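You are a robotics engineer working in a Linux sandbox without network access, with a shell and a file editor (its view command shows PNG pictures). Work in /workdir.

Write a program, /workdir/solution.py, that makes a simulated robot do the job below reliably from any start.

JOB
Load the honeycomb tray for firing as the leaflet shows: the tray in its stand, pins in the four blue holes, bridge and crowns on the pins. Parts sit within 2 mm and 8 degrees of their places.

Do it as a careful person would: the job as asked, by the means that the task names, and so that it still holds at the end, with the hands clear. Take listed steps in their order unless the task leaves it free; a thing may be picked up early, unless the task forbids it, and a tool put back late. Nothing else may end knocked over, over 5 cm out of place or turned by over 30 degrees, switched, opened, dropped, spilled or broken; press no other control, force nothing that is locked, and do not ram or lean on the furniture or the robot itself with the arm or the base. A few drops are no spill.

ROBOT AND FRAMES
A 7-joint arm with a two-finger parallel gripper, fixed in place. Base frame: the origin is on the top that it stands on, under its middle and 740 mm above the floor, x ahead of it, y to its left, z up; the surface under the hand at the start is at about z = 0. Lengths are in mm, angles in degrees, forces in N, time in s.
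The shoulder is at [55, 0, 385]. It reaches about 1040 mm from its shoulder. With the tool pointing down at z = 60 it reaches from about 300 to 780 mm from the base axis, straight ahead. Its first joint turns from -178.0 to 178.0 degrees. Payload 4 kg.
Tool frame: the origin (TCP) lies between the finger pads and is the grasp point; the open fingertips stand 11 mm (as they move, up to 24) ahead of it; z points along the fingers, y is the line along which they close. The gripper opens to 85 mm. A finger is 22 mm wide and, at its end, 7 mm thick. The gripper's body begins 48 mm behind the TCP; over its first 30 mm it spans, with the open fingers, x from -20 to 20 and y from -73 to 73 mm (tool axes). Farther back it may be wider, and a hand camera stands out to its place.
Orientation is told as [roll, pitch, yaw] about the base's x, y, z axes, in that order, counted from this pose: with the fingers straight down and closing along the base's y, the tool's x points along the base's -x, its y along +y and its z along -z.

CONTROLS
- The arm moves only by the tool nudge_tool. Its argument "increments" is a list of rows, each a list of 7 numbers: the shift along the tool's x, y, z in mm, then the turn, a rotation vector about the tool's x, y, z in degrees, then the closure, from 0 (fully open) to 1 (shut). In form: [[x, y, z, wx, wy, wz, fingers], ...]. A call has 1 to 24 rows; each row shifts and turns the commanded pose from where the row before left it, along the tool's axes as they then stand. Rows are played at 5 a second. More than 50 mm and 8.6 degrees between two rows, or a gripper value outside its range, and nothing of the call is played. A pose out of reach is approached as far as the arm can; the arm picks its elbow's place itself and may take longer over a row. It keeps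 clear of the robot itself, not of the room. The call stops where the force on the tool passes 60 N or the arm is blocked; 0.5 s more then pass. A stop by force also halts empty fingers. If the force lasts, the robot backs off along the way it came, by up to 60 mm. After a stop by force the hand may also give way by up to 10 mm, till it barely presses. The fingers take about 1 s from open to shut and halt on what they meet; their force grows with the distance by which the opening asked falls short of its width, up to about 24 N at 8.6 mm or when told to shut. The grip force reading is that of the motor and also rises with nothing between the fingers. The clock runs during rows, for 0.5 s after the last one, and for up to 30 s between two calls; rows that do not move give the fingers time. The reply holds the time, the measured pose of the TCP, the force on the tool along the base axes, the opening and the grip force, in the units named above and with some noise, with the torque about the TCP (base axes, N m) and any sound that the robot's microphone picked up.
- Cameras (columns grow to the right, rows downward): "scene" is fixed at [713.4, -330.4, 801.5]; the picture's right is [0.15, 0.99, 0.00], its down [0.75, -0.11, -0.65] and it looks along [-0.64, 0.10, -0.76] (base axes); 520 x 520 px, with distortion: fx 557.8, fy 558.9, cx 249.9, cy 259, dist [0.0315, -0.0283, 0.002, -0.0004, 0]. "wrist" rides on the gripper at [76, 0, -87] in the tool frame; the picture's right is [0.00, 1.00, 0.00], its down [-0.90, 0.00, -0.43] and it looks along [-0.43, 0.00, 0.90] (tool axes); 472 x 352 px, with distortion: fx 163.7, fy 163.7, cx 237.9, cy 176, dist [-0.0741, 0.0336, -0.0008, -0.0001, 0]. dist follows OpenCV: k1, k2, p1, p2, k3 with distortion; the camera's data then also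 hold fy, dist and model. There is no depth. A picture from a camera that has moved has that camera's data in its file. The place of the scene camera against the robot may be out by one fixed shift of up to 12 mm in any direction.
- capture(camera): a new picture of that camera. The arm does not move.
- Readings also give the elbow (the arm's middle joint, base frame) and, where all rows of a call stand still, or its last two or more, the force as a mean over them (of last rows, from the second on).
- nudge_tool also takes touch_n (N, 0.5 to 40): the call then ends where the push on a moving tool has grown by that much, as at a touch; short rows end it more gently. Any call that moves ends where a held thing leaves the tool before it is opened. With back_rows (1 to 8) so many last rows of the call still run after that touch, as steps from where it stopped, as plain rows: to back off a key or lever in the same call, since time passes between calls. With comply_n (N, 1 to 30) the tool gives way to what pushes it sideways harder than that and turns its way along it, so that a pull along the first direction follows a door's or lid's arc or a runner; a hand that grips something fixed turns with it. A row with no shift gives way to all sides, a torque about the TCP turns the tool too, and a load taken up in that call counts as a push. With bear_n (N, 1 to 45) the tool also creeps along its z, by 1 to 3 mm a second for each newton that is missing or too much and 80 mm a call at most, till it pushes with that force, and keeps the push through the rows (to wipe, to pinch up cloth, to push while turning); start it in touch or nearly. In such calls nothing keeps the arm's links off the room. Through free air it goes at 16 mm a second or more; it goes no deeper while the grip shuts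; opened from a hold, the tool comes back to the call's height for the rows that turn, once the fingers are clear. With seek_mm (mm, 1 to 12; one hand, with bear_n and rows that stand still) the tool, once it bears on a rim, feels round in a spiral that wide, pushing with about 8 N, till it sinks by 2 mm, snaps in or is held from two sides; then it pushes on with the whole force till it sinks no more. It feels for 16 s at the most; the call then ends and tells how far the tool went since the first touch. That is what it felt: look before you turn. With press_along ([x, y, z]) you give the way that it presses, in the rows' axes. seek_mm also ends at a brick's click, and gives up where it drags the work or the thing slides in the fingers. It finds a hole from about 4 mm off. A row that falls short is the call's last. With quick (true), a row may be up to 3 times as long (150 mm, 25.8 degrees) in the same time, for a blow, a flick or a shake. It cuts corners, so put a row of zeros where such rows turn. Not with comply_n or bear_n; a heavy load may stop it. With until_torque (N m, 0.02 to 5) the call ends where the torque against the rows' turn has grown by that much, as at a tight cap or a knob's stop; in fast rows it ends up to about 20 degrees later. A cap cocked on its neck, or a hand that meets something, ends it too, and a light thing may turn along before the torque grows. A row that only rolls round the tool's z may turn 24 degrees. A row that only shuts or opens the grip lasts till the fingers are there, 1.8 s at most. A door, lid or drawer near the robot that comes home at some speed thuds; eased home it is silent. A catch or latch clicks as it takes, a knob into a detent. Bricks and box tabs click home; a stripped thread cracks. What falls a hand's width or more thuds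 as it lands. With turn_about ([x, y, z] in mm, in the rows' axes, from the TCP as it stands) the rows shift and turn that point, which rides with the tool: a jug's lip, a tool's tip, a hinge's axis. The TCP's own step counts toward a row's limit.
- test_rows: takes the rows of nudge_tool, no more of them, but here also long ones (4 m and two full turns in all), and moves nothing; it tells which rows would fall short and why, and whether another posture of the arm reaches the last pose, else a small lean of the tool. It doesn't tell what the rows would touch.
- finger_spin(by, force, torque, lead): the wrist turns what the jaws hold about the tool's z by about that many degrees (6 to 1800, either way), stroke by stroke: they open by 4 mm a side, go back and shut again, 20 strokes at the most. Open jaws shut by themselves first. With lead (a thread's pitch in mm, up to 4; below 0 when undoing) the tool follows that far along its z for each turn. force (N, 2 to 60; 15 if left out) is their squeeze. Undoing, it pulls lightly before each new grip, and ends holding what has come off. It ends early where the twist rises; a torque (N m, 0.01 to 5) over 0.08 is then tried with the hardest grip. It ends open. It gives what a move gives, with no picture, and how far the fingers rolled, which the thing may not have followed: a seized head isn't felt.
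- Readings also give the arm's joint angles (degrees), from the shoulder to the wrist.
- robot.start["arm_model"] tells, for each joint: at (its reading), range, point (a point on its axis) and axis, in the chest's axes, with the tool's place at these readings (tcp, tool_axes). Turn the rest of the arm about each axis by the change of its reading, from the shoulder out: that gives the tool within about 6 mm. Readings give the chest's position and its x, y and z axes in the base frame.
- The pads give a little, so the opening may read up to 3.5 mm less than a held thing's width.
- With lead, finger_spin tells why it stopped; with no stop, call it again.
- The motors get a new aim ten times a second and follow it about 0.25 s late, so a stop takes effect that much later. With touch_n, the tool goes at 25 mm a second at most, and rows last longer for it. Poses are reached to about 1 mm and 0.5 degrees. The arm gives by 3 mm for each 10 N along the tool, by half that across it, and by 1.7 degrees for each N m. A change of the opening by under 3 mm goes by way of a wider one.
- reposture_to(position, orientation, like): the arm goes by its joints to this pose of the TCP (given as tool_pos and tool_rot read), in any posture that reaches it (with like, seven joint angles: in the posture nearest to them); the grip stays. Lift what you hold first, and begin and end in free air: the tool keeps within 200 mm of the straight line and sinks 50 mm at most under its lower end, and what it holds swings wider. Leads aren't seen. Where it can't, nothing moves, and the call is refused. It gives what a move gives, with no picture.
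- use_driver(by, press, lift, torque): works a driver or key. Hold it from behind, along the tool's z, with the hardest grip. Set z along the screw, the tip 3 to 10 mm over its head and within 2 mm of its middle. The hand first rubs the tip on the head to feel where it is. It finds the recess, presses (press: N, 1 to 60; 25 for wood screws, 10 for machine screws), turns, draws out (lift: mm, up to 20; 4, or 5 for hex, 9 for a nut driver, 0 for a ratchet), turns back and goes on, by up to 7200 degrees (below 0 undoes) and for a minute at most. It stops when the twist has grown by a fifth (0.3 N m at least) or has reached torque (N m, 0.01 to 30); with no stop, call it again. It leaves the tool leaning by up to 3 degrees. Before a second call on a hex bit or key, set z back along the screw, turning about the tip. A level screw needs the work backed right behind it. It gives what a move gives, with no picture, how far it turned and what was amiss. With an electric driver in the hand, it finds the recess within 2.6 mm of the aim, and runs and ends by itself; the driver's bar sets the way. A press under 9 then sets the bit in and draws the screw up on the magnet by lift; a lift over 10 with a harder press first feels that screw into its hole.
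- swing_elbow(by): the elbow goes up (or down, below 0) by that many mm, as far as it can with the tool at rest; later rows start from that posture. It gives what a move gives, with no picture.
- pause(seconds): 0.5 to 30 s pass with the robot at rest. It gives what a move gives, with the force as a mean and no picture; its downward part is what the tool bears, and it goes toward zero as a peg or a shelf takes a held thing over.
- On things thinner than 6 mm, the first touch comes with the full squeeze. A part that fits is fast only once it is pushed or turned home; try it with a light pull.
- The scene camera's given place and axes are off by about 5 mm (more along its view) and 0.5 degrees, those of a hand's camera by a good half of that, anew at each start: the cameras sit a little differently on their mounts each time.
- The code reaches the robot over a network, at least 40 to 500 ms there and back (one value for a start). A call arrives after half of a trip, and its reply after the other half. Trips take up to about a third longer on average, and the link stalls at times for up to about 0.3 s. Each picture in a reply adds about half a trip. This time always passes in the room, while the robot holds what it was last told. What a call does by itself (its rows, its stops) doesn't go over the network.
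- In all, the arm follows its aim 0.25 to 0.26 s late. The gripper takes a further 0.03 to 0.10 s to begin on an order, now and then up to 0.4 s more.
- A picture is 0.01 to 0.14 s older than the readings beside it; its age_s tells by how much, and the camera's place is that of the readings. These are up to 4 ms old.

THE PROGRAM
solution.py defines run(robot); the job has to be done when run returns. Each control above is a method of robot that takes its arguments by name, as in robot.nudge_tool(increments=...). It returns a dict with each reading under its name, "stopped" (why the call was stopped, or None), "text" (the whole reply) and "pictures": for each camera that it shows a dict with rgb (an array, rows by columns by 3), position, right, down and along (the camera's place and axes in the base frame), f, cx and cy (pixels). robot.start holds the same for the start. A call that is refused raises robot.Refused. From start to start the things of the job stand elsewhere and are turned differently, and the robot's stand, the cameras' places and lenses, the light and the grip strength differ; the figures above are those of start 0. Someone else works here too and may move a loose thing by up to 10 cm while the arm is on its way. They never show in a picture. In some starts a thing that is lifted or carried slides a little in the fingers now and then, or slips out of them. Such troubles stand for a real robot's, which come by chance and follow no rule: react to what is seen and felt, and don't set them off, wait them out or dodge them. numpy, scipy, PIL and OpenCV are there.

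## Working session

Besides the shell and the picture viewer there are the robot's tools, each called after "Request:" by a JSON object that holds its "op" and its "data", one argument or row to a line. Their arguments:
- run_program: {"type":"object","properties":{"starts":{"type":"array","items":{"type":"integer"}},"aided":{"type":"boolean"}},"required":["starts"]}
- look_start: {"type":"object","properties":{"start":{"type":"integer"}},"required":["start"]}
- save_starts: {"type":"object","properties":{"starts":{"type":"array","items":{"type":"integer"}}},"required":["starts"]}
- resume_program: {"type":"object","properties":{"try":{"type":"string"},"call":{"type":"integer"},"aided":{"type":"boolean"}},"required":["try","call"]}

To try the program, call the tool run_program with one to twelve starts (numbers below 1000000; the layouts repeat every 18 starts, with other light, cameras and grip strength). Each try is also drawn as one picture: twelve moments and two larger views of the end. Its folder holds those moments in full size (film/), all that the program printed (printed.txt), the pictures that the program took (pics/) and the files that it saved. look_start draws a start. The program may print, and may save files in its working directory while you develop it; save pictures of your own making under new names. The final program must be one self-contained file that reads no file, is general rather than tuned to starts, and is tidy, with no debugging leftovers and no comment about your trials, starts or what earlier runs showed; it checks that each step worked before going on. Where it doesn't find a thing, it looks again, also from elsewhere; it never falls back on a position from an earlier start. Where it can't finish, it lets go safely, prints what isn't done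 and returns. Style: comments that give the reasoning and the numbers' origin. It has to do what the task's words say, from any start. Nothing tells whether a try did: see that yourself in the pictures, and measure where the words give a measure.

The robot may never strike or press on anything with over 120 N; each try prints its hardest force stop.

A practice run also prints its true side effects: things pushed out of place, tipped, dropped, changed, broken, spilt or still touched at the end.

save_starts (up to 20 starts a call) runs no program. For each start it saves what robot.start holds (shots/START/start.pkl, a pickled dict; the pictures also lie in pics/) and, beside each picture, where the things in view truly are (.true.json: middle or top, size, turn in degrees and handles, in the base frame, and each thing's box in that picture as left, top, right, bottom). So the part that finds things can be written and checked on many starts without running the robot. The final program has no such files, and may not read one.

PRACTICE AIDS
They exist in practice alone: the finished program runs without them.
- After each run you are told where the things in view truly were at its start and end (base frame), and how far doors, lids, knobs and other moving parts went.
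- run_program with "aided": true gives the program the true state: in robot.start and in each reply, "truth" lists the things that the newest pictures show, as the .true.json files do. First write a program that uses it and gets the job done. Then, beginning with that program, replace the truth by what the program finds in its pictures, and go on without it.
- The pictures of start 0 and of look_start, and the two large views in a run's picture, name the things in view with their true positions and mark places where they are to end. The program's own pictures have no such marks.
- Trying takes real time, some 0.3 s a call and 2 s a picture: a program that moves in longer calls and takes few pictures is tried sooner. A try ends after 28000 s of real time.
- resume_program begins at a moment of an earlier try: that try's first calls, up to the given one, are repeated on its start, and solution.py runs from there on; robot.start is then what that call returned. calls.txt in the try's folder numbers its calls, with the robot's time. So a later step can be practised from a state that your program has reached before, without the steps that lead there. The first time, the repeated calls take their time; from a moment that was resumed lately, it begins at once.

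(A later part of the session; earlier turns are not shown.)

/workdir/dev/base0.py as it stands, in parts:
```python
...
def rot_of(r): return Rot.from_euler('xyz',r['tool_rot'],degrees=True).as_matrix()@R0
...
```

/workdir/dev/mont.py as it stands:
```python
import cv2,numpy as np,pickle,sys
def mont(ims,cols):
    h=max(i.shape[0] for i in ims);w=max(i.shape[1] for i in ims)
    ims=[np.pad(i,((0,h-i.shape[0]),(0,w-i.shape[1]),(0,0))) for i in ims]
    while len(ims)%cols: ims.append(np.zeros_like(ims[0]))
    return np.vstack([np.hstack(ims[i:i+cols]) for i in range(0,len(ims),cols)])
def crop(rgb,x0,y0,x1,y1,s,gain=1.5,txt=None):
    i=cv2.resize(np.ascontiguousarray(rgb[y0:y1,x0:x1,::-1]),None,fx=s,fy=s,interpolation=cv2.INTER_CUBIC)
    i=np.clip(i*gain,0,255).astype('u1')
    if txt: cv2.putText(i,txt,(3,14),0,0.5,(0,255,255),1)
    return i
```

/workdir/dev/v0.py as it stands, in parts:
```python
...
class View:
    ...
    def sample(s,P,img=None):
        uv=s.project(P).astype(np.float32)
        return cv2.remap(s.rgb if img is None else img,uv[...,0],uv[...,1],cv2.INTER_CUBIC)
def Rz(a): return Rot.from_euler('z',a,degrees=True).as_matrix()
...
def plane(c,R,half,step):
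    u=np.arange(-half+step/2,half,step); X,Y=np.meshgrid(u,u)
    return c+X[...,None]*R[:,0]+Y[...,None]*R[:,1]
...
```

View /tmp/a.png

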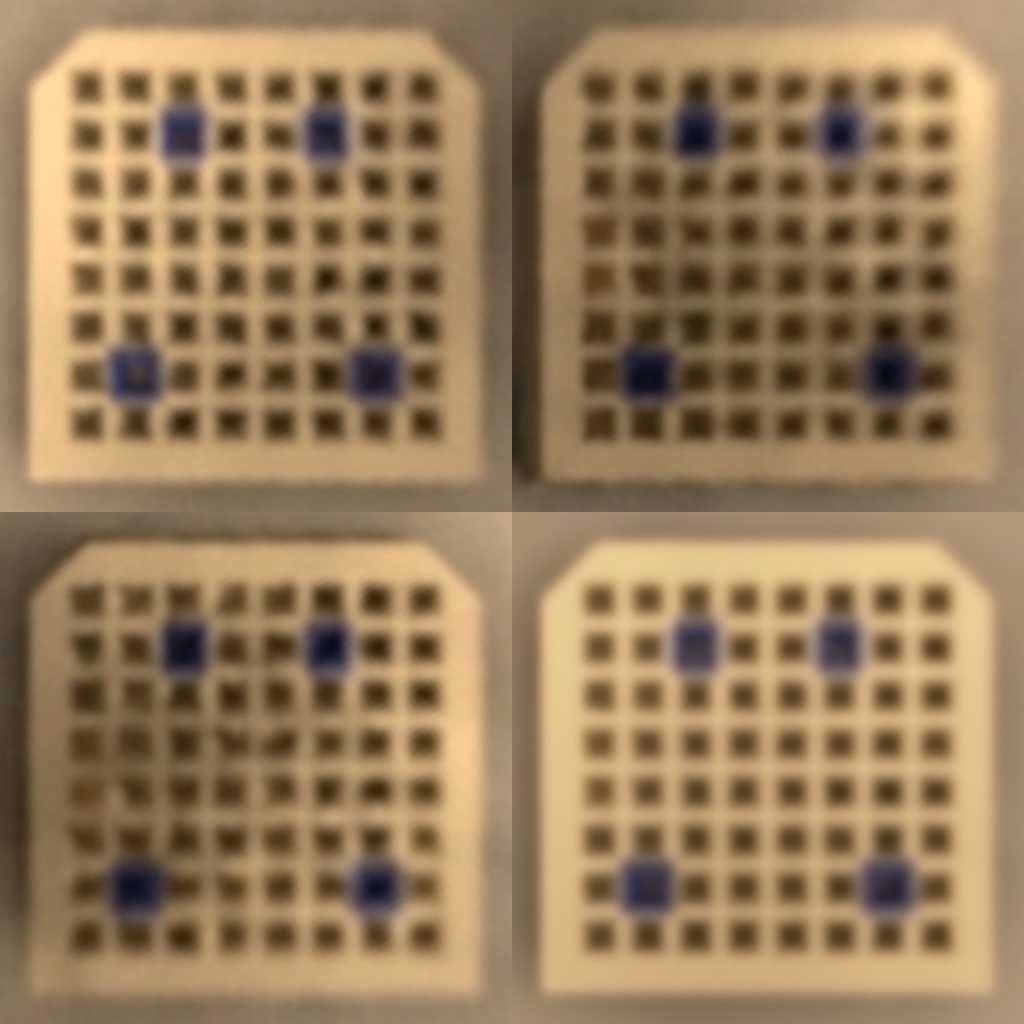

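```bash
cd /workdir; cat > /tmp/t2.py <<'E'
import sys;sys.path.insert(0,'dev')
from mont import *
from base0 import *
from v0 import *
np.set_printoptions(precision=3,suppress=True)
for run in ('009_start14','005_start0','004_start0'):
    S=[x for x in pickle.load(open(f'runs/{run}/shots.pkl','rb')) if 'wrist' in x[1]['pictures']]
    A=np.vstack([np.hstack([rot_of(s),np.eye(3)]) for n,r,s in S]);b=np.concatenate([r['pictures']['wrist']['position']-s['tool_pos'] for n,r,s in S])
    x=np.linalg.lstsq(A,b,rcond=None)[0];print(x,(A@x-b).reshape(-1,3).std(0))
    M=Rot.from_matrix([rot_of(s).T@View(r['pictures']['wrist']).R for n,r,s in S]);m=M.mean()
    W=(M*m.inv()).as_rotvec(degrees=True);print(m.as_matrix(),W.std(0))
    A=np.vstack([np.hstack([rot_of(s).T,np.eye(3)]) for n,r,s in S]);b=W.ravel()
    x=np.linalg.lstsq(A,b,rcond=None)[0];print(x,(A@x-b).reshape(-1,3).std(0))
E
python3 /tmp/t2.py
```

```text
[ 76.309  -0.04  -86.413   0.015   0.597   1.288] [0.165 0.128 0.17 ]
[[-0.001 -0.903 -0.43 ]
 [ 1.    -0.001 -0.001]
 [ 0.    -0.43   0.903]] [0.04  0.046 0.054]
[ 0.015 -0.046 -0.058 -0.024 -0.004 -0.055] [0.03  0.025 0.054]
[ 76.236  -0.061 -90.404   0.199  -0.483  -2.88 ] [0.16  0.141 0.151]
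[[-0.001 -0.902 -0.431]
 [ 1.    -0.001  0.001]
 [-0.001 -0.431  0.902]] [0.061 0.042 0.036]
[0.102 0.056 0.597 0.067 0.065 0.597] [0.019 0.018 0.036]
[ 76.618 -12.327 -86.729   8.418  -9.656   0.776] [0.336 0.303 0.24 ]
[[ 0.001 -0.903 -0.43 ]
 [ 1.     0.001 -0.001]
 [ 0.002 -0.43   0.903]] [0.123 0.051 0.082]
[ 2.281 -1.98  -0.067 -0.303 -3.003  0.107] [0.121 0.051 0.051]
```

```bash
cd /workdir; cat > dev/p1.py <<'E'
import cv2
import numpy as np
from scipy.optimize import least_squares
from scipy.spatial.transform import Rotation

UP = np.array([0.0, 0.0, 1.0])
FINGERS_DOWN = np.diag([-1.0, 1.0, -1.0])      # the tool's axes at tool_rot = 0
FULL_OPENING = 85.0
WRIST_BACK = 309.0      # TCP to the wrist's centre, from the arm model
WRIST_MIN = 268.0       # shoulder to wrist is 243 with the elbow at its 145 degree stop; plus margin


class Trouble(Exception):
    """A step that cannot be finished."""


def turn(vector):
    return Rotation.from_rotvec(vector, degrees=True).as_matrix()


def turn_of(matrix):
    return Rotation.from_matrix(matrix).as_rotvec(degrees=True)


def heading(degrees):
    return np.array([np.cos(np.radians(degrees)), np.sin(np.radians(degrees)), 0.0])


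def bearing(vector):
    return float(np.degrees(np.arctan2(vector[1], vector[0])))


def wrap(degrees, period=360.0):
    return (degrees + period / 2) % period - period / 2


def unit(vector):
    return vector / np.linalg.norm(vector)


def tilt_to(axis):
    """The shortest turn (a rotation vector) that takes the vertical to this axis."""
    normal = np.cross(UP, axis)
    size = np.linalg.norm(normal)
    return normal / max(size, 1e-9) * np.degrees(np.arctan2(size, axis[2]))


def tool_axes(yaw, lean=0.0):
    """Fingers down at this yaw, leant about the closing line toward the camera's side."""
    return turn(UP * yaw) @ turn([0, -lean, 0]) @ FINGERS_DOWN


def split_axes(axes):
    """A tool orientation as (yaw, tilt): first the yaw, then the tilt about a level axis."""
    tilt = tilt_to(-axes[:, 2])
    return bearing(-(turn(-tilt) @ axes)[:, 0]), tilt


def tip_reach(opening):
    """How far the fingertips stand ahead of the TCP: they swing on 57 mm links, 11 mm when open."""
    return np.sqrt(57.15 ** 2 - (opening / 2 - 5.6) ** 2) - 32.6


class Hand:
    """Moves the tool to poses given in the base frame."""

    def __init__(self, robot):
        self.robot = robot
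        self.state = robot.start
        self.closure = 0.0
        model = robot.start["arm_model"]
        first, second = np.array(model["point"][:2]) + robot.start["chest position"]
        self.shoulder = np.array([first[0], first[1], second[2]])

    @property
    def pos(self):
        return np.array(self.state["tool_pos"], float)

    @property
    def axes(self):
        rot = Rotation.from_euler("xyz", self.state["tool_rot"], degrees=True)
        return rot.as_matrix() @ FINGERS_DOWN

    @property
    def width(self):
        return self.state["gripper_width"]

    def easy_yaw(self, pos):
        """The yaw at which the last joint is in the middle of its range: camera outward."""
        return bearing(pos - self.shoulder) + 180.0

    def twist(self, pos, axes):
        return wrap(split_axes(axes)[0] - self.easy_yaw(pos))

    def room(self, pos, axes):
        """How far the wrist is outside the sphere that the folded arm cannot enter."""
        return np.linalg.norm(pos - WRIST_BACK * axes[:, 2] - self.shoulder) - WRIST_MIN

    def play(self, rows, **options):
        """Plays rows of [shift, turn] with the present closure; False if the call was stopped."""
        rows = [[float(v) for v in row] + [self.closure] for row in rows]
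        for first in range(0, len(rows), 24):
            self.state = self.robot.nudge_tool(increments=rows[first:first + 24], **options)
            if self.state["stopped"]:
                return False
        return True

    def rows_to(self, poses, step):
        """Rows through the poses. Yaw and tilt change separately, and the yaw goes the way
        round that the last joint allows."""
        rows, pos, axes = [], self.pos, self.axes
        for goal, goal_axes in poses:
            start, (yaw, tilt), tilt_end = pos, split_axes(axes), split_axes(goal_axes)[1]
            swing = (self.twist(goal, goal_axes) - self.twist(pos, axes)
                     + wrap(self.easy_yaw(goal) - self.easy_yaw(pos)))
            count = int(max(np.linalg.norm(goal - start) / step,
                            np.hypot(swing, np.linalg.norm(tilt_end - tilt)) / 7.5)) + 1
            for share in np.arange(1, count + 1) / count:
                new_pos = start + share * (goal - start)
                new_axes = turn(tilt + share * (tilt_end - tilt)) @ tool_axes(yaw + share * swing)
                rows.append([*axes.T @ (new_pos - pos), *turn_of(axes.T @ new_axes)])
                pos, axes = new_pos, new_axes
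        return rows

    def move(self, *poses, step=30.0):
        """Free travel; the last, still row lets the arm settle before it is read."""
        if not self.play(self.rows_to(poses, step) + [[0] * 6]):
            raise Trouble(f"the arm was stopped on its way: {self.state['stopped']}")

    def grip(self, opening):
        self.closure = float(np.clip(1 - opening / FULL_OPENING, 0, 1))
        self.play([[0] * 6])
E
cat > dev/collect.py <<'E'

import pickle
def run(robot):
    h=Hand(robot); S=[]
    T=[t for t in robot.start['truth'] if t['name']=='honeycomb tray'][0]['centre']
    CAM=np.array([76,0,-87.])
    def B(x,y,z): return np.array([145+(-x-y)*.7071,-322+(x-y)*.7071,z])
    def shot(n,cam='wrist'):
        S.append((n,robot.capture(camera=cam),h.state))
    def look(name,cam,yaw,lean=0):
        R=tool_axes(yaw,lean);p=np.array(cam)-R@CAM
        h.move((p,R)); shot(name)
        print(name,round(h.room(p,R)),np.round(h.pos-p,1),h.state['joint angles'])
    h.move((h.pos+[0,0,max(0,320-h.pos[2])],h.axes))
    look('survey',B(-100,0,370),135);shot('scene','scene')
    look('tray',np.array([T[0],T[1],190])+heading(-45)*70,135,5)
    look('pins',B(-102,35,145),135)
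    look('pins',B(-166,35,145),135)
    look('stand',B(-20,0,150),135,8)
    look('stand',B(0,0,150),225)
    look('crowns',B(110,15,145),225)
    look('crowns',B(110,-35,145),225)
    h.move((B(0,0,150),tool_axes(135)))
    pickle.dump(S,open('shots.pkl','wb'))
E
cat dev/p1.py dev/collect.py > solution.py
```

```text
(no output)
```

Request:
{"op": "run_program", "data": {
  "starts": [2,4,5,7,9,10,11,13],
  "aided": true
}}

```text
start 2: the program ran to its end; ended at 25 s after 19 calls; force stops 0; side effects: none; picture: runs/010_start2/film.png
truly, at the start (base frame, mm): honeycomb tray middle [212.0, -525.0, 10.0], turned 37.0 degrees; firing pin middle [226.0, -452.0, 20.0], turned -45.0 degrees; firing pin middle [204.0, -430.0, 20.0], turned -45.0 degrees; firing pin middle [181.0, -407.0, 20.0], turned -45.0 degrees; firing pin middle [249.0, -475.0, 20.0], turned -45.0 degrees; unglazed crown middle [57.0, -283.0, 19.0], turned 135.0 degrees; unglazed crown middle [29.0, -254.0, 19.0], turned 135.0 degrees; porcelain bridge middle [85.0, -226.0, 19.0], turned 135.0 degrees; steel tray stand middle [145.0, -322.0, 16.0], turned 135.0 degrees; firing board middle [145.0, -322.0, 10.0], turned 135.0 degrees
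truly, at the end (base frame, mm): honeycomb tray middle [212.0, -525.0, 10.0], turned 37.0 degrees; firing pin middle [226.0, -452.0, 20.0], turned -45.0 degrees; firing pin middle [204.0, -430.0, 20.0], turned -45.0 degrees; firing pin middle [181.0, -407.0, 20.0], turned -45.0 degrees; firing pin middle [249.0, -475.0, 20.0], turned -45.0 degrees; unglazed crown middle [57.0, -283.0, 19.0], turned 135.0 degrees; unglazed crown middle [29.0, -254.0, 19.0], turned 135.0 degrees; porcelain bridge middle [85.0, -226.0, 19.0], turned 135.0 degrees; steel tray stand middle [145.0, -322.0, 16.0], turned 135.0 degrees; firing board middle [145.0, -322.0, 10.0], turned 135.0 degrees; leaflet middle [-74.0, -487.0, 133.0], turned 135.0 degrees
survey 142 [-1.  -0.9  0.7] [-81.3, 15.6, -9.5, 113.6, 3.2, 51.0, 25.3]
tray 292 [ 0.5  0.9 -0.9] [-76.2, 53.1, -5.3, 81.8, 8.6, 50.1, 22.0]
pins 106 [ 1.1 -0.4 -0.2] [-80.2, 46.7, -3.2, 120.9, 11.0, 12.5, 22.2]
pins 161 [-0.1  0.9  0.8] [-76.2, 48.9, -4.1, 110.4, 9.0, 20.9, 20.1]
stand 44 [-1.  -1.5  0.5] [-76.6, 42.6, 2.1, 132.0, 12.6, 12.6, 20.9]
stand 109 [-0.3  0.4 -0.3] [-100.0, 48.5, -20.7, 120.0, 50.7, 20.4, 82.1]
crowns 46 [-0.3 -0.2  2. ] [-107.5, 45.5, -9.2, 131.5, 61.1, 7.5, 85.1]
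crowns 7 [ 0.3 -0.1 -2.2] [-86.9, 45.9, 10.4, 139.2, 59.2, -8.6, 80.3]

start 4: the program ran to its end; ended at 30 s after 19 calls; force stops 0; side effects: none; picture: runs/010_start4/film.png
truly, at the start (base frame, mm): honeycomb tray middle [199.0, -198.0, 7.0], turned -11.0 degrees; firing pin middle [226.0, -452.0, 20.0], turned -45.0 degrees; firing pin middle [204.0, -430.0, 20.0], turned -45.0 degrees; firing pin middle [181.0, -407.0, 20.0], turned -45.0 degrees; firing pin middle [249.0, -475.0, 20.0], turned -45.0 degrees; unglazed crown middle [57.0, -283.0, 19.0], turned 135.0 degrees; unglazed crown middle [29.0, -254.0, 19.0], turned 135.0 degrees; porcelain bridge middle [85.0, -226.0, 19.0], turned 135.0 degrees; folded teal shirt middle [470.0, -652.0, 29.0], turned 136.0 degrees; folded teal shirt middle [467.0, -659.0, 9.0], turned 134.0 degrees; steel tray stand middle [145.0, -322.0, 16.0], turned 135.0 degrees; firing board middle [145.0, -322.0, 10.0], turned 135.0 degrees
truly, at the end (base frame, mm): honeycomb tray middle [199.0, -198.0, 7.0], turned -11.0 degrees; firing pin middle [226.0, -452.0, 20.0], turned -45.0 degrees; firing pin middle [204.0, -430.0, 20.0], turned -45.0 degrees; firing pin middle [181.0, -407.0, 20.0], turned -45.0 degrees; firing pin middle [249.0, -475.0, 20.0], turned -45.0 degrees; unglazed crown middle [57.0, -283.0, 19.0], turned 135.0 degrees; unglazed crown middle [29.0, -254.0, 19.0], turned 135.0 degrees; porcelain bridge middle [85.0, -226.0, 19.0], turned 135.0 degrees; steel tray stand middle [145.0, -322.0, 16.0], turned 135.0 degrees; firing board middle [145.0, -322.0, 10.0], turned 135.0 degrees; leaflet middle [-48.0, -476.0, 133.0], turned 147.0 degrees; blue mailer front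 wall middle [194.0, -330.0, -178.0], turned to 0.0 degrees (shut 90.0, open 0.0)
truly, parts that move: blue mailer front wall turns from 90 (shut) to 0 (open) degrees: 0 at the start, 0 to 0 on the way, 0 at the end
survey 142 [0.4 1.5 0.1] [-79.9, 15.4, -8.1, 113.9, 2.8, 51.0, 25.0]
tray -11 [-1.4  0.6  0.4] [-55.1, 34.3, -0.8, 142.6, 10.8, 8.1, -1.0]
pins 106 [-0.5  0.4 -1.8] [-82.4, 47.1, -5.8, 120.6, 18.6, 13.4, 15.3]
pins 161 [1.7 0.1 1.6] [-78.6, 49.2, -7.8, 109.9, 15.7, 22.0, 13.4]
stand 44 [-1.1  0.3 -2.1] [-77.8, 43.0, 0.4, 132.7, 19.8, 11.5, 13.5]
stand 109 [-1.2 -0.4  0.3] [-103.6, 49.7, -25.7, 119.6, 56.5, 23.6, 77.4]
crowns 46 [ 1.1 -0.2  1. ] [-108.2, 45.8, -10.5, 131.8, 70.5, 8.0, 75.4]
crowns 6 [-0.8  0.2 -1.1] [-84.5, 46.0, 14.2, 139.3, 68.2, -10.9, 71.9]

start 5: the program ran to its end; ended at 28 s after 19 calls; force stops 0; side effects: none; picture: runs/010_start5/film.png
truly, at the start (base frame, mm): honeycomb tray middle [26.0, -378.0, 7.0], turned 66.0 degrees; firing pin middle [226.0, -452.0, 20.0], turned -45.0 degrees; firing pin middle [204.0, -430.0, 20.0], turned -45.0 degrees; firing pin middle [181.0, -407.0, 20.0], turned -45.0 degrees; firing pin middle [249.0, -475.0, 20.0], turned -45.0 degrees; unglazed crown middle [57.0, -283.0, 19.0], turned 135.0 degrees; unglazed crown middle [29.0, -254.0, 19.0], turned 135.0 degrees; porcelain bridge middle [85.0, -226.0, 19.0], turned 135.0 degrees; leaflet middle [-63.0, -513.0, 133.0], turned 138.0 degrees; steel tray stand middle [145.0, -322.0, 16.0], turned 135.0 degrees; firing board middle [145.0, -322.0, 10.0], turned 135.0 degrees
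truly, at the end (base frame, mm): honeycomb tray middle [26.0, -378.0, 7.0], turned 66.0 degrees; firing pin middle [226.0, -452.0, 20.0], turned -45.0 degrees; firing pin middle [204.0, -430.0, 20.0], turned -45.0 degrees; firing pin middle [181.0, -407.0, 20.0], turned -45.0 degrees; firing pin middle [249.0, -475.0, 20.0], turned -45.0 degrees; unglazed crown middle [57.0, -283.0, 19.0], turned 135.0 degrees; unglazed crown middle [29.0, -254.0, 19.0], turned 135.0 degrees; porcelain bridge middle [85.0, -226.0, 19.0], turned 135.0 degrees; steel tray stand middle [145.0, -322.0, 16.0], turned 135.0 degrees; firing board middle [145.0, -322.0, 10.0], turned 135.0 degrees; leaflet middle [-63.0, -513.0, 133.0], turned 138.0 degrees
survey 142 [ 0.  -0.6 -0.5] [-95.7, 17.7, -28.0, 113.2, 10.5, 51.5, 17.2]
tray 122 [-1.7 -0.6  0. ] [-103.7, 40.8, -13.6, 117.4, 26.9, 28.7, 23.7]
pins 106 [ 2.4  1.3 -0.9] [-83.4, 47.2, -7.9, 120.7, 24.7, 13.8, 8.7]
pins 161 [0.5 0.9 1.3] [-80.5, 49.5, -10.6, 110.3, 22.2, 22.0, 8.2]
stand 44 [-0.4  0.8 -0.9] [-79.2, 42.9, -1.8, 132.5, 25.7, 12.6, 7.2]
stand 109 [-0.2 -1.2 -0.3] [-105.6, 50.7, -28.6, 119.3, 59.2, 25.5, 74.9]
crowns 46 [1.7 0.4 2.7] [-112.5, 46.4, -16.3, 131.7, 75.7, 12.0, 70.6]
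crowns 7 [-0.7  0.5 -0.6] [-81.4, 46.4, 17.6, 139.6, 70.9, -13.0, 68.3]

start 7: the program ran to its end; ended at 32 s after 19 calls; force stops 0; side effects: none; picture: runs/010_start7/film.png
truly, at the start (base frame, mm): honeycomb tray middle [243.0, -238.0, 7.0], turned -140.0 degrees; firing pin middle [226.0, -452.0, 20.0], turned -45.0 degrees; firing pin middle [204.0, -430.0, 20.0], turned -45.0 degrees; firing pin middle [181.0, -407.0, 20.0], turned -45.0 degrees; firing pin middle [249.0, -475.0, 20.0], turned -45.0 degrees; unglazed crown middle [57.0, -283.0, 19.0], turned 135.0 degrees; unglazed crown middle [29.0, -254.0, 19.0], turned 135.0 degrees; porcelain bridge middle [85.0, -226.0, 19.0], turned 135.0 degrees; leaflet middle [-47.0, -490.0, 133.0], turned 125.0 degrees; steel tray stand middle [145.0, -322.0, 16.0], turned 135.0 degrees; firing board middle [145.0, -322.0, 10.0], turned 135.0 degrees
truly, at the end (base frame, mm): honeycomb tray middle [243.0, -238.0, 7.0], turned -140.0 degrees; firing pin middle [226.0, -452.0, 20.0], turned -45.0 degrees; firing pin middle [204.0, -430.0, 20.0], turned -45.0 degrees; firing pin middle [181.0, -407.0, 20.0], turned -45.0 degrees; firing pin middle [249.0, -475.0, 20.0], turned -45.0 degrees; unglazed crown middle [57.0, -283.0, 19.0], turned 135.0 degrees; unglazed crown middle [29.0, -254.0, 19.0], turned 135.0 degrees; porcelain bridge middle [85.0, -226.0, 19.0], turned 135.0 degrees; steel tray stand middle [145.0, -322.0, 16.0], turned 135.0 degrees; firing board middle [145.0, -322.0, 10.0], turned 135.0 degrees; leaflet middle [-47.0, -490.0, 133.0], turned 125.0 degrees
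survey 142 [-1.1  1.1  0.8] [-95.2, 17.1, -27.0, 113.5, 9.8, 51.4, 18.2]
tray 47 [-0.8  0.   2. ] [-62.3, 36.7, -13.0, 131.2, 24.9, 19.7, -17.7]
pins 106 [-1.5  0.4 -2.3] [-86.9, 47.9, -11.7, 120.7, 35.7, 14.6, -0.7]
pins 161 [ 1.6 -0.4 -0.1] [-83.5, 50.5, -15.5, 109.7, 31.7, 23.9, -1.0]
stand 44 [-2.  -0.1  2. ] [-83.6, 42.8, -7.3, 132.2, 37.8, 15.0, -4.6]
stand 109 [ 1.6  0.3 -2.2] [-108.4, 52.6, -33.3, 119.4, 64.6, 28.7, 70.2]
crowns 46 [ 1.5 -0.   2.1] [-117.3, 48.0, -22.9, 131.3, 79.7, 16.9, 67.3]
crowns 7 [ 0.2  0.5 -0.4] [-114.0, 49.7, -26.6, 138.9, 105.2, 21.0, 35.0]

start 9: the program ran to its end; ended at 25 s after 19 calls; force stops 0; side effects: none; picture: runs/010_start9/film.png
truly, at the start (base frame, mm): honeycomb tray middle [263.0, -420.0, 13.0], turned -51.0 degrees; firing pin middle [226.0, -452.0, 20.0], turned -45.0 degrees; firing pin middle [204.0, -430.0, 20.0], turned -45.0 degrees; firing pin middle [181.0, -407.0, 20.0], turned -45.0 degrees; firing pin middle [249.0, -475.0, 20.0], turned -45.0 degrees; unglazed crown middle [57.0, -283.0, 19.0], turned 135.0 degrees; unglazed crown middle [29.0, -254.0, 19.0], turned 135.0 degrees; porcelain bridge middle [85.0, -226.0, 19.0], turned 135.0 degrees; leaflet middle [-87.0, -471.0, 133.0], turned 145.0 degrees; steel tray stand middle [145.0, -322.0, 16.0], turned 135.0 degrees; firing board middle [145.0, -322.0, 10.0], turned 135.0 degrees
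truly, at the end (base frame, mm): honeycomb tray middle [263.0, -420.0, 13.0], turned -51.0 degrees; firing pin middle [226.0, -452.0, 20.0], turned -45.0 degrees; firing pin middle [204.0, -430.0, 20.0], turned -45.0 degrees; firing pin middle [181.0, -407.0, 20.0], turned -45.0 degrees; firing pin middle [249.0, -475.0, 20.0], turned -45.0 degrees; unglazed crown middle [57.0, -283.0, 19.0], turned 135.0 degrees; unglazed crown middle [29.0, -254.0, 19.0], turned 135.0 degrees; porcelain bridge middle [85.0, -226.0, 19.0], turned 135.0 degrees; steel tray stand middle [145.0, -322.0, 16.0], turned 135.0 degrees; firing board middle [145.0, -322.0, 10.0], turned 135.0 degrees; leaflet middle [-87.0, -471.0, 133.0], turned 145.0 degrees
survey 142 [-0.8 -0.7 -0.8] [-96.1, 17.7, -28.4, 113.3, 10.8, 51.5, 17.1]
tray 213 [ 1.1  0.7 -1.3] [-76.0, 48.2, -19.3, 99.1, 23.8, 42.0, -1.8]
pins 106 [-1.   0.5 -0.7] [-86.1, 47.5, -10.8, 120.7, 32.4, 14.6, 2.2]
pins 161 [ 1.2  0.5 -0.3] [-82.8, 50.2, -14.2, 110.2, 29.3, 22.9, 1.3]
stand 44 [-1.8 -3.   1.8] [-82.9, 42.8, -6.6, 131.5, 35.4, 15.5, -2.0]
stand 109 [0.5 0.2 1.2] [-108.3, 51.9, -32.9, 119.3, 62.9, 28.4, 71.7]
crowns 46 [ 0.3  0.4 -0.9] [-115.2, 47.8, -19.7, 131.9, 83.5, 14.5, 63.5]
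crowns 7 [-0.3 -0.6 -0.3] [-113.0, 49.0, -24.6, 138.3, 103.0, 18.9, 37.8]

start 10: the program ran to its end; ended at 31 s after 19 calls; force stops 0; side effects: none; picture: runs/010_start10/film.png
truly, at the start (base frame, mm): honeycomb tray middle [325.0, -257.0, 7.0], turned -12.0 degrees; firing pin middle [226.0, -452.0, 20.0], turned -45.0 degrees; firing pin middle [204.0, -430.0, 20.0], turned -45.0 degrees; firing pin middle [181.0, -407.0, 20.0], turned -45.0 degrees; firing pin middle [249.0, -475.0, 20.0], turned -45.0 degrees; unglazed crown middle [57.0, -283.0, 19.0], turned 135.0 degrees; unglazed crown middle [29.0, -254.0, 19.0], turned 135.0 degrees; porcelain bridge middle [85.0, -226.0, 19.0], turned 135.0 degrees; leaflet middle [-58.0, -527.0, 133.0], turned 134.0 degrees; steel tray stand middle [145.0, -322.0, 16.0], turned 135.0 degrees; firing board middle [145.0, -322.0, 10.0], turned 135.0 degrees
truly, at the end (base frame, mm): honeycomb tray middle [325.0, -257.0, 7.0], turned -12.0 degrees; firing pin middle [226.0, -452.0, 20.0], turned -45.0 degrees; firing pin middle [204.0, -430.0, 20.0], turned -45.0 degrees; firing pin middle [181.0, -407.0, 20.0], turned -45.0 degrees; firing pin middle [249.0, -475.0, 20.0], turned -45.0 degrees; unglazed crown middle [57.0, -283.0, 19.0], turned 135.0 degrees; unglazed crown middle [29.0, -254.0, 19.0], turned 135.0 degrees; porcelain bridge middle [85.0, -226.0, 19.0], turned 135.0 degrees; steel tray stand middle [145.0, -322.0, 16.0], turned 135.0 degrees; firing board middle [145.0, -322.0, 10.0], turned 135.0 degrees; leaflet middle [-58.0, -527.0, 133.0], turned 134.0 degrees
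survey 142 [ 1.5 -0.  -1.5] [-94.3, 17.6, -26.6, 113.2, 10.2, 51.4, 17.5]
tray 116 [-0.6  2.   2.6] [-56.1, 40.3, -16.5, 119.0, 21.8, 28.4, -22.0]
pins 106 [-1.4 -4.7 -0.5] [-87.3, 47.8, -12.4, 119.7, 35.4, 15.9, -0.4]
pins 161 [ 1.1  1.4 -1.6] [-83.9, 50.7, -15.7, 110.0, 31.8, 23.6, -0.7]
stand 44 [0.5 1.3 2.3] [-82.3, 42.6, -6.1, 132.5, 35.6, 14.4, -2.8]
stand 109 [ 0.2 -0.5 -0.7] [-108.5, 52.5, -33.4, 119.1, 63.9, 29.2, 70.7]
crowns 46 [-1.7  1.1  0.6] [-116.9, 48.0, -21.8, 131.8, 82.8, 16.2, 64.4]
crowns 7 [ 1.  -2.1 -0.3] [-114.0, 49.6, -26.6, 138.0, 101.5, 20.5, 38.7]

start 11: the program ran to its end; ended at 24 s after 19 calls; force stops 0; side effects: none; picture: runs/010_start11/film.png
truly, at the start (base frame, mm): honeycomb tray middle [182.0, -480.0, 11.0], turned 63.0 degrees; firing pin middle [226.0, -452.0, 20.0], turned -45.0 degrees; firing pin middle [204.0, -430.0, 20.0], turned -45.0 degrees; firing pin middle [181.0, -407.0, 20.0], turned -45.0 degrees; firing pin middle [249.0, -475.0, 20.0], turned -45.0 degrees; unglazed crown middle [57.0, -283.0, 19.0], turned 135.0 degrees; unglazed crown middle [29.0, -254.0, 19.0], turned 135.0 degrees; porcelain bridge middle [85.0, -226.0, 19.0], turned 135.0 degrees; steel tray stand middle [145.0, -322.0, 16.0], turned 135.0 degrees; firing board middle [145.0, -322.0, 10.0], turned 135.0 degrees; leaflet middle [-90.0, -453.0, 133.0], turned 128.0 degrees
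truly, at the end (base frame, mm): honeycomb tray middle [182.0, -480.0, 11.0], turned 63.0 degrees; firing pin middle [226.0, -452.0, 20.0], turned -45.0 degrees; firing pin middle [204.0, -430.0, 20.0], turned -45.0 degrees; firing pin middle [181.0, -407.0, 20.0], turned -45.0 degrees; firing pin middle [249.0, -475.0, 20.0], turned -45.0 degrees; unglazed crown middle [57.0, -283.0, 19.0], turned 135.0 degrees; unglazed crown middle [29.0, -254.0, 19.0], turned 135.0 degrees; porcelain bridge middle [85.0, -226.0, 19.0], turned 135.0 degrees; steel tray stand middle [145.0, -322.0, 16.0], turned 135.0 degrees; firing board middle [145.0, -322.0, 10.0], turned 135.0 degrees; leaflet middle [-90.0, -453.0, 133.0], turned 128.0 degrees
survey 142 [ 0.3 -0.1 -1. ] [-93.6, 17.2, -25.5, 113.5, 9.7, 51.1, 17.9]
tray 240 [1.  1.2 0.4] [-85.0, 49.6, -16.1, 93.5, 20.5, 44.5, 13.5]
pins 106 [ 0.3 -1.9  1.2] [-84.5, 47.0, -8.7, 120.3, 25.7, 14.5, 8.5]
pins 161 [-0.5  0.4 -0.8] [-80.6, 49.8, -10.8, 110.1, 23.0, 22.2, 7.3]
stand 44 [2.2 1.7 0.2] [-78.2, 42.7, -1.7, 132.5, 26.4, 12.8, 5.7]
stand 109 [-2.7  0.4 -2.4] [-106.6, 51.3, -29.3, 119.3, 59.9, 25.8, 75.0]
crowns 46 [0.5 0.2 1.7] [-112.7, 46.6, -16.3, 131.7, 77.3, 11.9, 69.5]
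crowns 7 [ 0.2 -0.1 -1.3] [-81.9, 46.3, 17.0, 139.4, 71.4, -12.8, 67.7]

start 13: the program ran to its end; ended at 30 s after 19 calls; force stops 0; side effects: none; picture: runs/010_start13/film.png
truly, at the start (base frame, mm): honeycomb tray middle [314.0, -361.0, 11.0], turned -176.0 degrees; firing pin middle [226.0, -452.0, 20.0], turned -45.0 degrees; firing pin middle [204.0, -430.0, 20.0], turned -45.0 degrees; firing pin middle [181.0, -407.0, 20.0], turned -45.0 degrees; firing pin middle [249.0, -475.0, 20.0], turned -45.0 degrees; unglazed crown middle [57.0, -283.0, 19.0], turned 135.0 degrees; unglazed crown middle [29.0, -254.0, 19.0], turned 135.0 degrees; porcelain bridge middle [85.0, -226.0, 19.0], turned 135.0 degrees; steel tray stand middle [145.0, -322.0, 16.0], turned 135.0 degrees; firing board middle [145.0, -322.0, 10.0], turned 135.0 degrees; leaflet middle [-86.0, -459.0, 133.0], turned 128.0 degrees
truly, at the end (base frame, mm): honeycomb tray middle [314.0, -361.0, 11.0], turned -176.0 degrees; firing pin middle [226.0, -452.0, 20.0], turned -45.0 degrees; firing pin middle [204.0, -430.0, 20.0], turned -45.0 degrees; firing pin middle [181.0, -407.0, 20.0], turned -45.0 degrees; firing pin middle [249.0, -475.0, 20.0], turned -45.0 degrees; unglazed crown middle [57.0, -283.0, 19.0], turned 135.0 degrees; unglazed crown middle [29.0, -254.0, 19.0], turned 135.0 degrees; porcelain bridge middle [85.0, -226.0, 19.0], turned 135.0 degrees; steel tray stand middle [145.0, -322.0, 16.0], turned 135.0 degrees; firing board middle [145.0, -322.0, 10.0], turned 135.0 degrees; leaflet middle [-86.0, -459.0, 133.0], turned 128.0 degrees
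survey 142 [-0.2  0.3  0.5] [-90.2, 16.6, -21.1, 113.4, 7.9, 51.3, 20.0]
tray 188 [ 1.4  1.  -0.3] [-63.0, 45.1, -12.7, 104.6, 15.9, 37.1, -4.4]
pins 106 [-0.8 -1.3 -0.1] [-84.6, 47.2, -8.7, 120.4, 26.4, 14.2, 7.6]
pins 161 [ 0.6  0.7 -0.2] [-81.2, 49.9, -11.6, 109.9, 23.3, 22.6, 6.7]
stand 44 [-1.2  1.1  0.3] [-79.2, 42.6, -1.9, 132.8, 27.6, 12.5, 5.6]
stand 109 [-0.2 -0.7 -0.4] [-106.0, 50.9, -29.2, 119.3, 59.8, 25.8, 74.2]
crowns 46 [ 0.2 -0.7 -0.3] [-112.9, 47.0, -16.5, 131.2, 75.5, 12.4, 71.4]
crowns 7 [-0.8 -0.3 -0.7] [-82.9, 46.2, 16.3, 139.5, 69.9, -12.4, 70.0]
```

```bash
cd /workdir; cat > /tmp/t.py <<'E'
import sys;sys.path.insert(0,'dev')
from mont import *
from v0 import *
ims=[]
for st in (2,4,5,9,10,11):
    S=pickle.load(open(f'runs/010_start{st}/shots.pkl','rb'))
    v=View(S[0][1]['pictures']['wrist'])
    im=v.sample(plane(np.array([145,-322,10.]),Rz(135),280,1))[::-1,:,::-1][40:-40]
    ims.append(np.clip(im*1.3,0,255).astype('u1'))
cv2.imwrite('/tmp/a.png',mont(ims,3))
E
python3 /tmp/t.py
```

```text
(no output)
```

View /tmp/a.png

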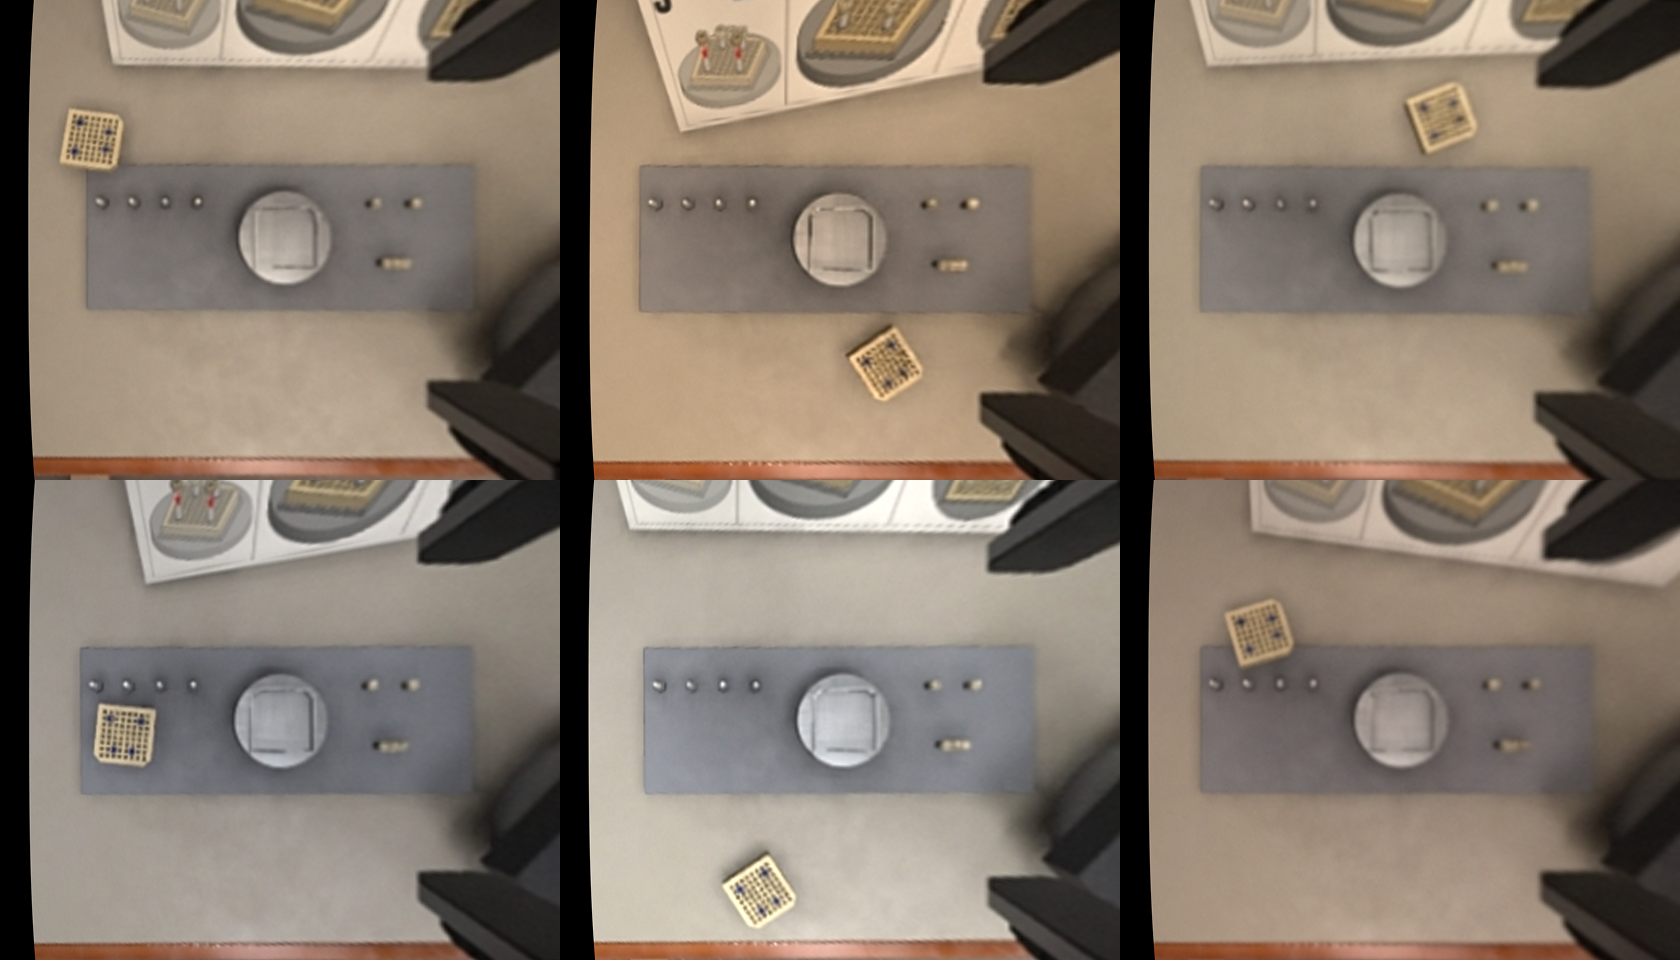

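```bash
cd /workdir; cat > /tmp/t.py <<'E'
import sys;sys.path.insert(0,'dev')
from mont import *
from v0 import *
def B(x,y,z): return np.array([145+(-x-y)*.7071,-322+(x-y)*.7071,z])
rows=[[],[],[],[]]
for st in (2,4,5,9,11,13):
    S=pickle.load(open(f'runs/010_start{st}/shots.pkl','rb'))
    def o(k,c,half,n=280,g=1.3):
        v=View(S[k][1]['pictures']['wrist'])
        return np.clip(v.sample(plane(c,Rz(135),half,2*half/n))[::-1,:,::-1]*g,0,255).astype('u1')
    rows[0].append(o(3,B(-102,35,32),28));rows[1].append(o(6,B(0,0,25),50,g=1));rows[2].append(o(5,B(0,0,25),50,g=1));rows[3].append(o(7,B(110,5,20),42))
cv2.imwrite('/tmp/a.png',mont(sum(rows,[]),6))
E
python3 /tmp/t.py
```

```text
(no output)
```

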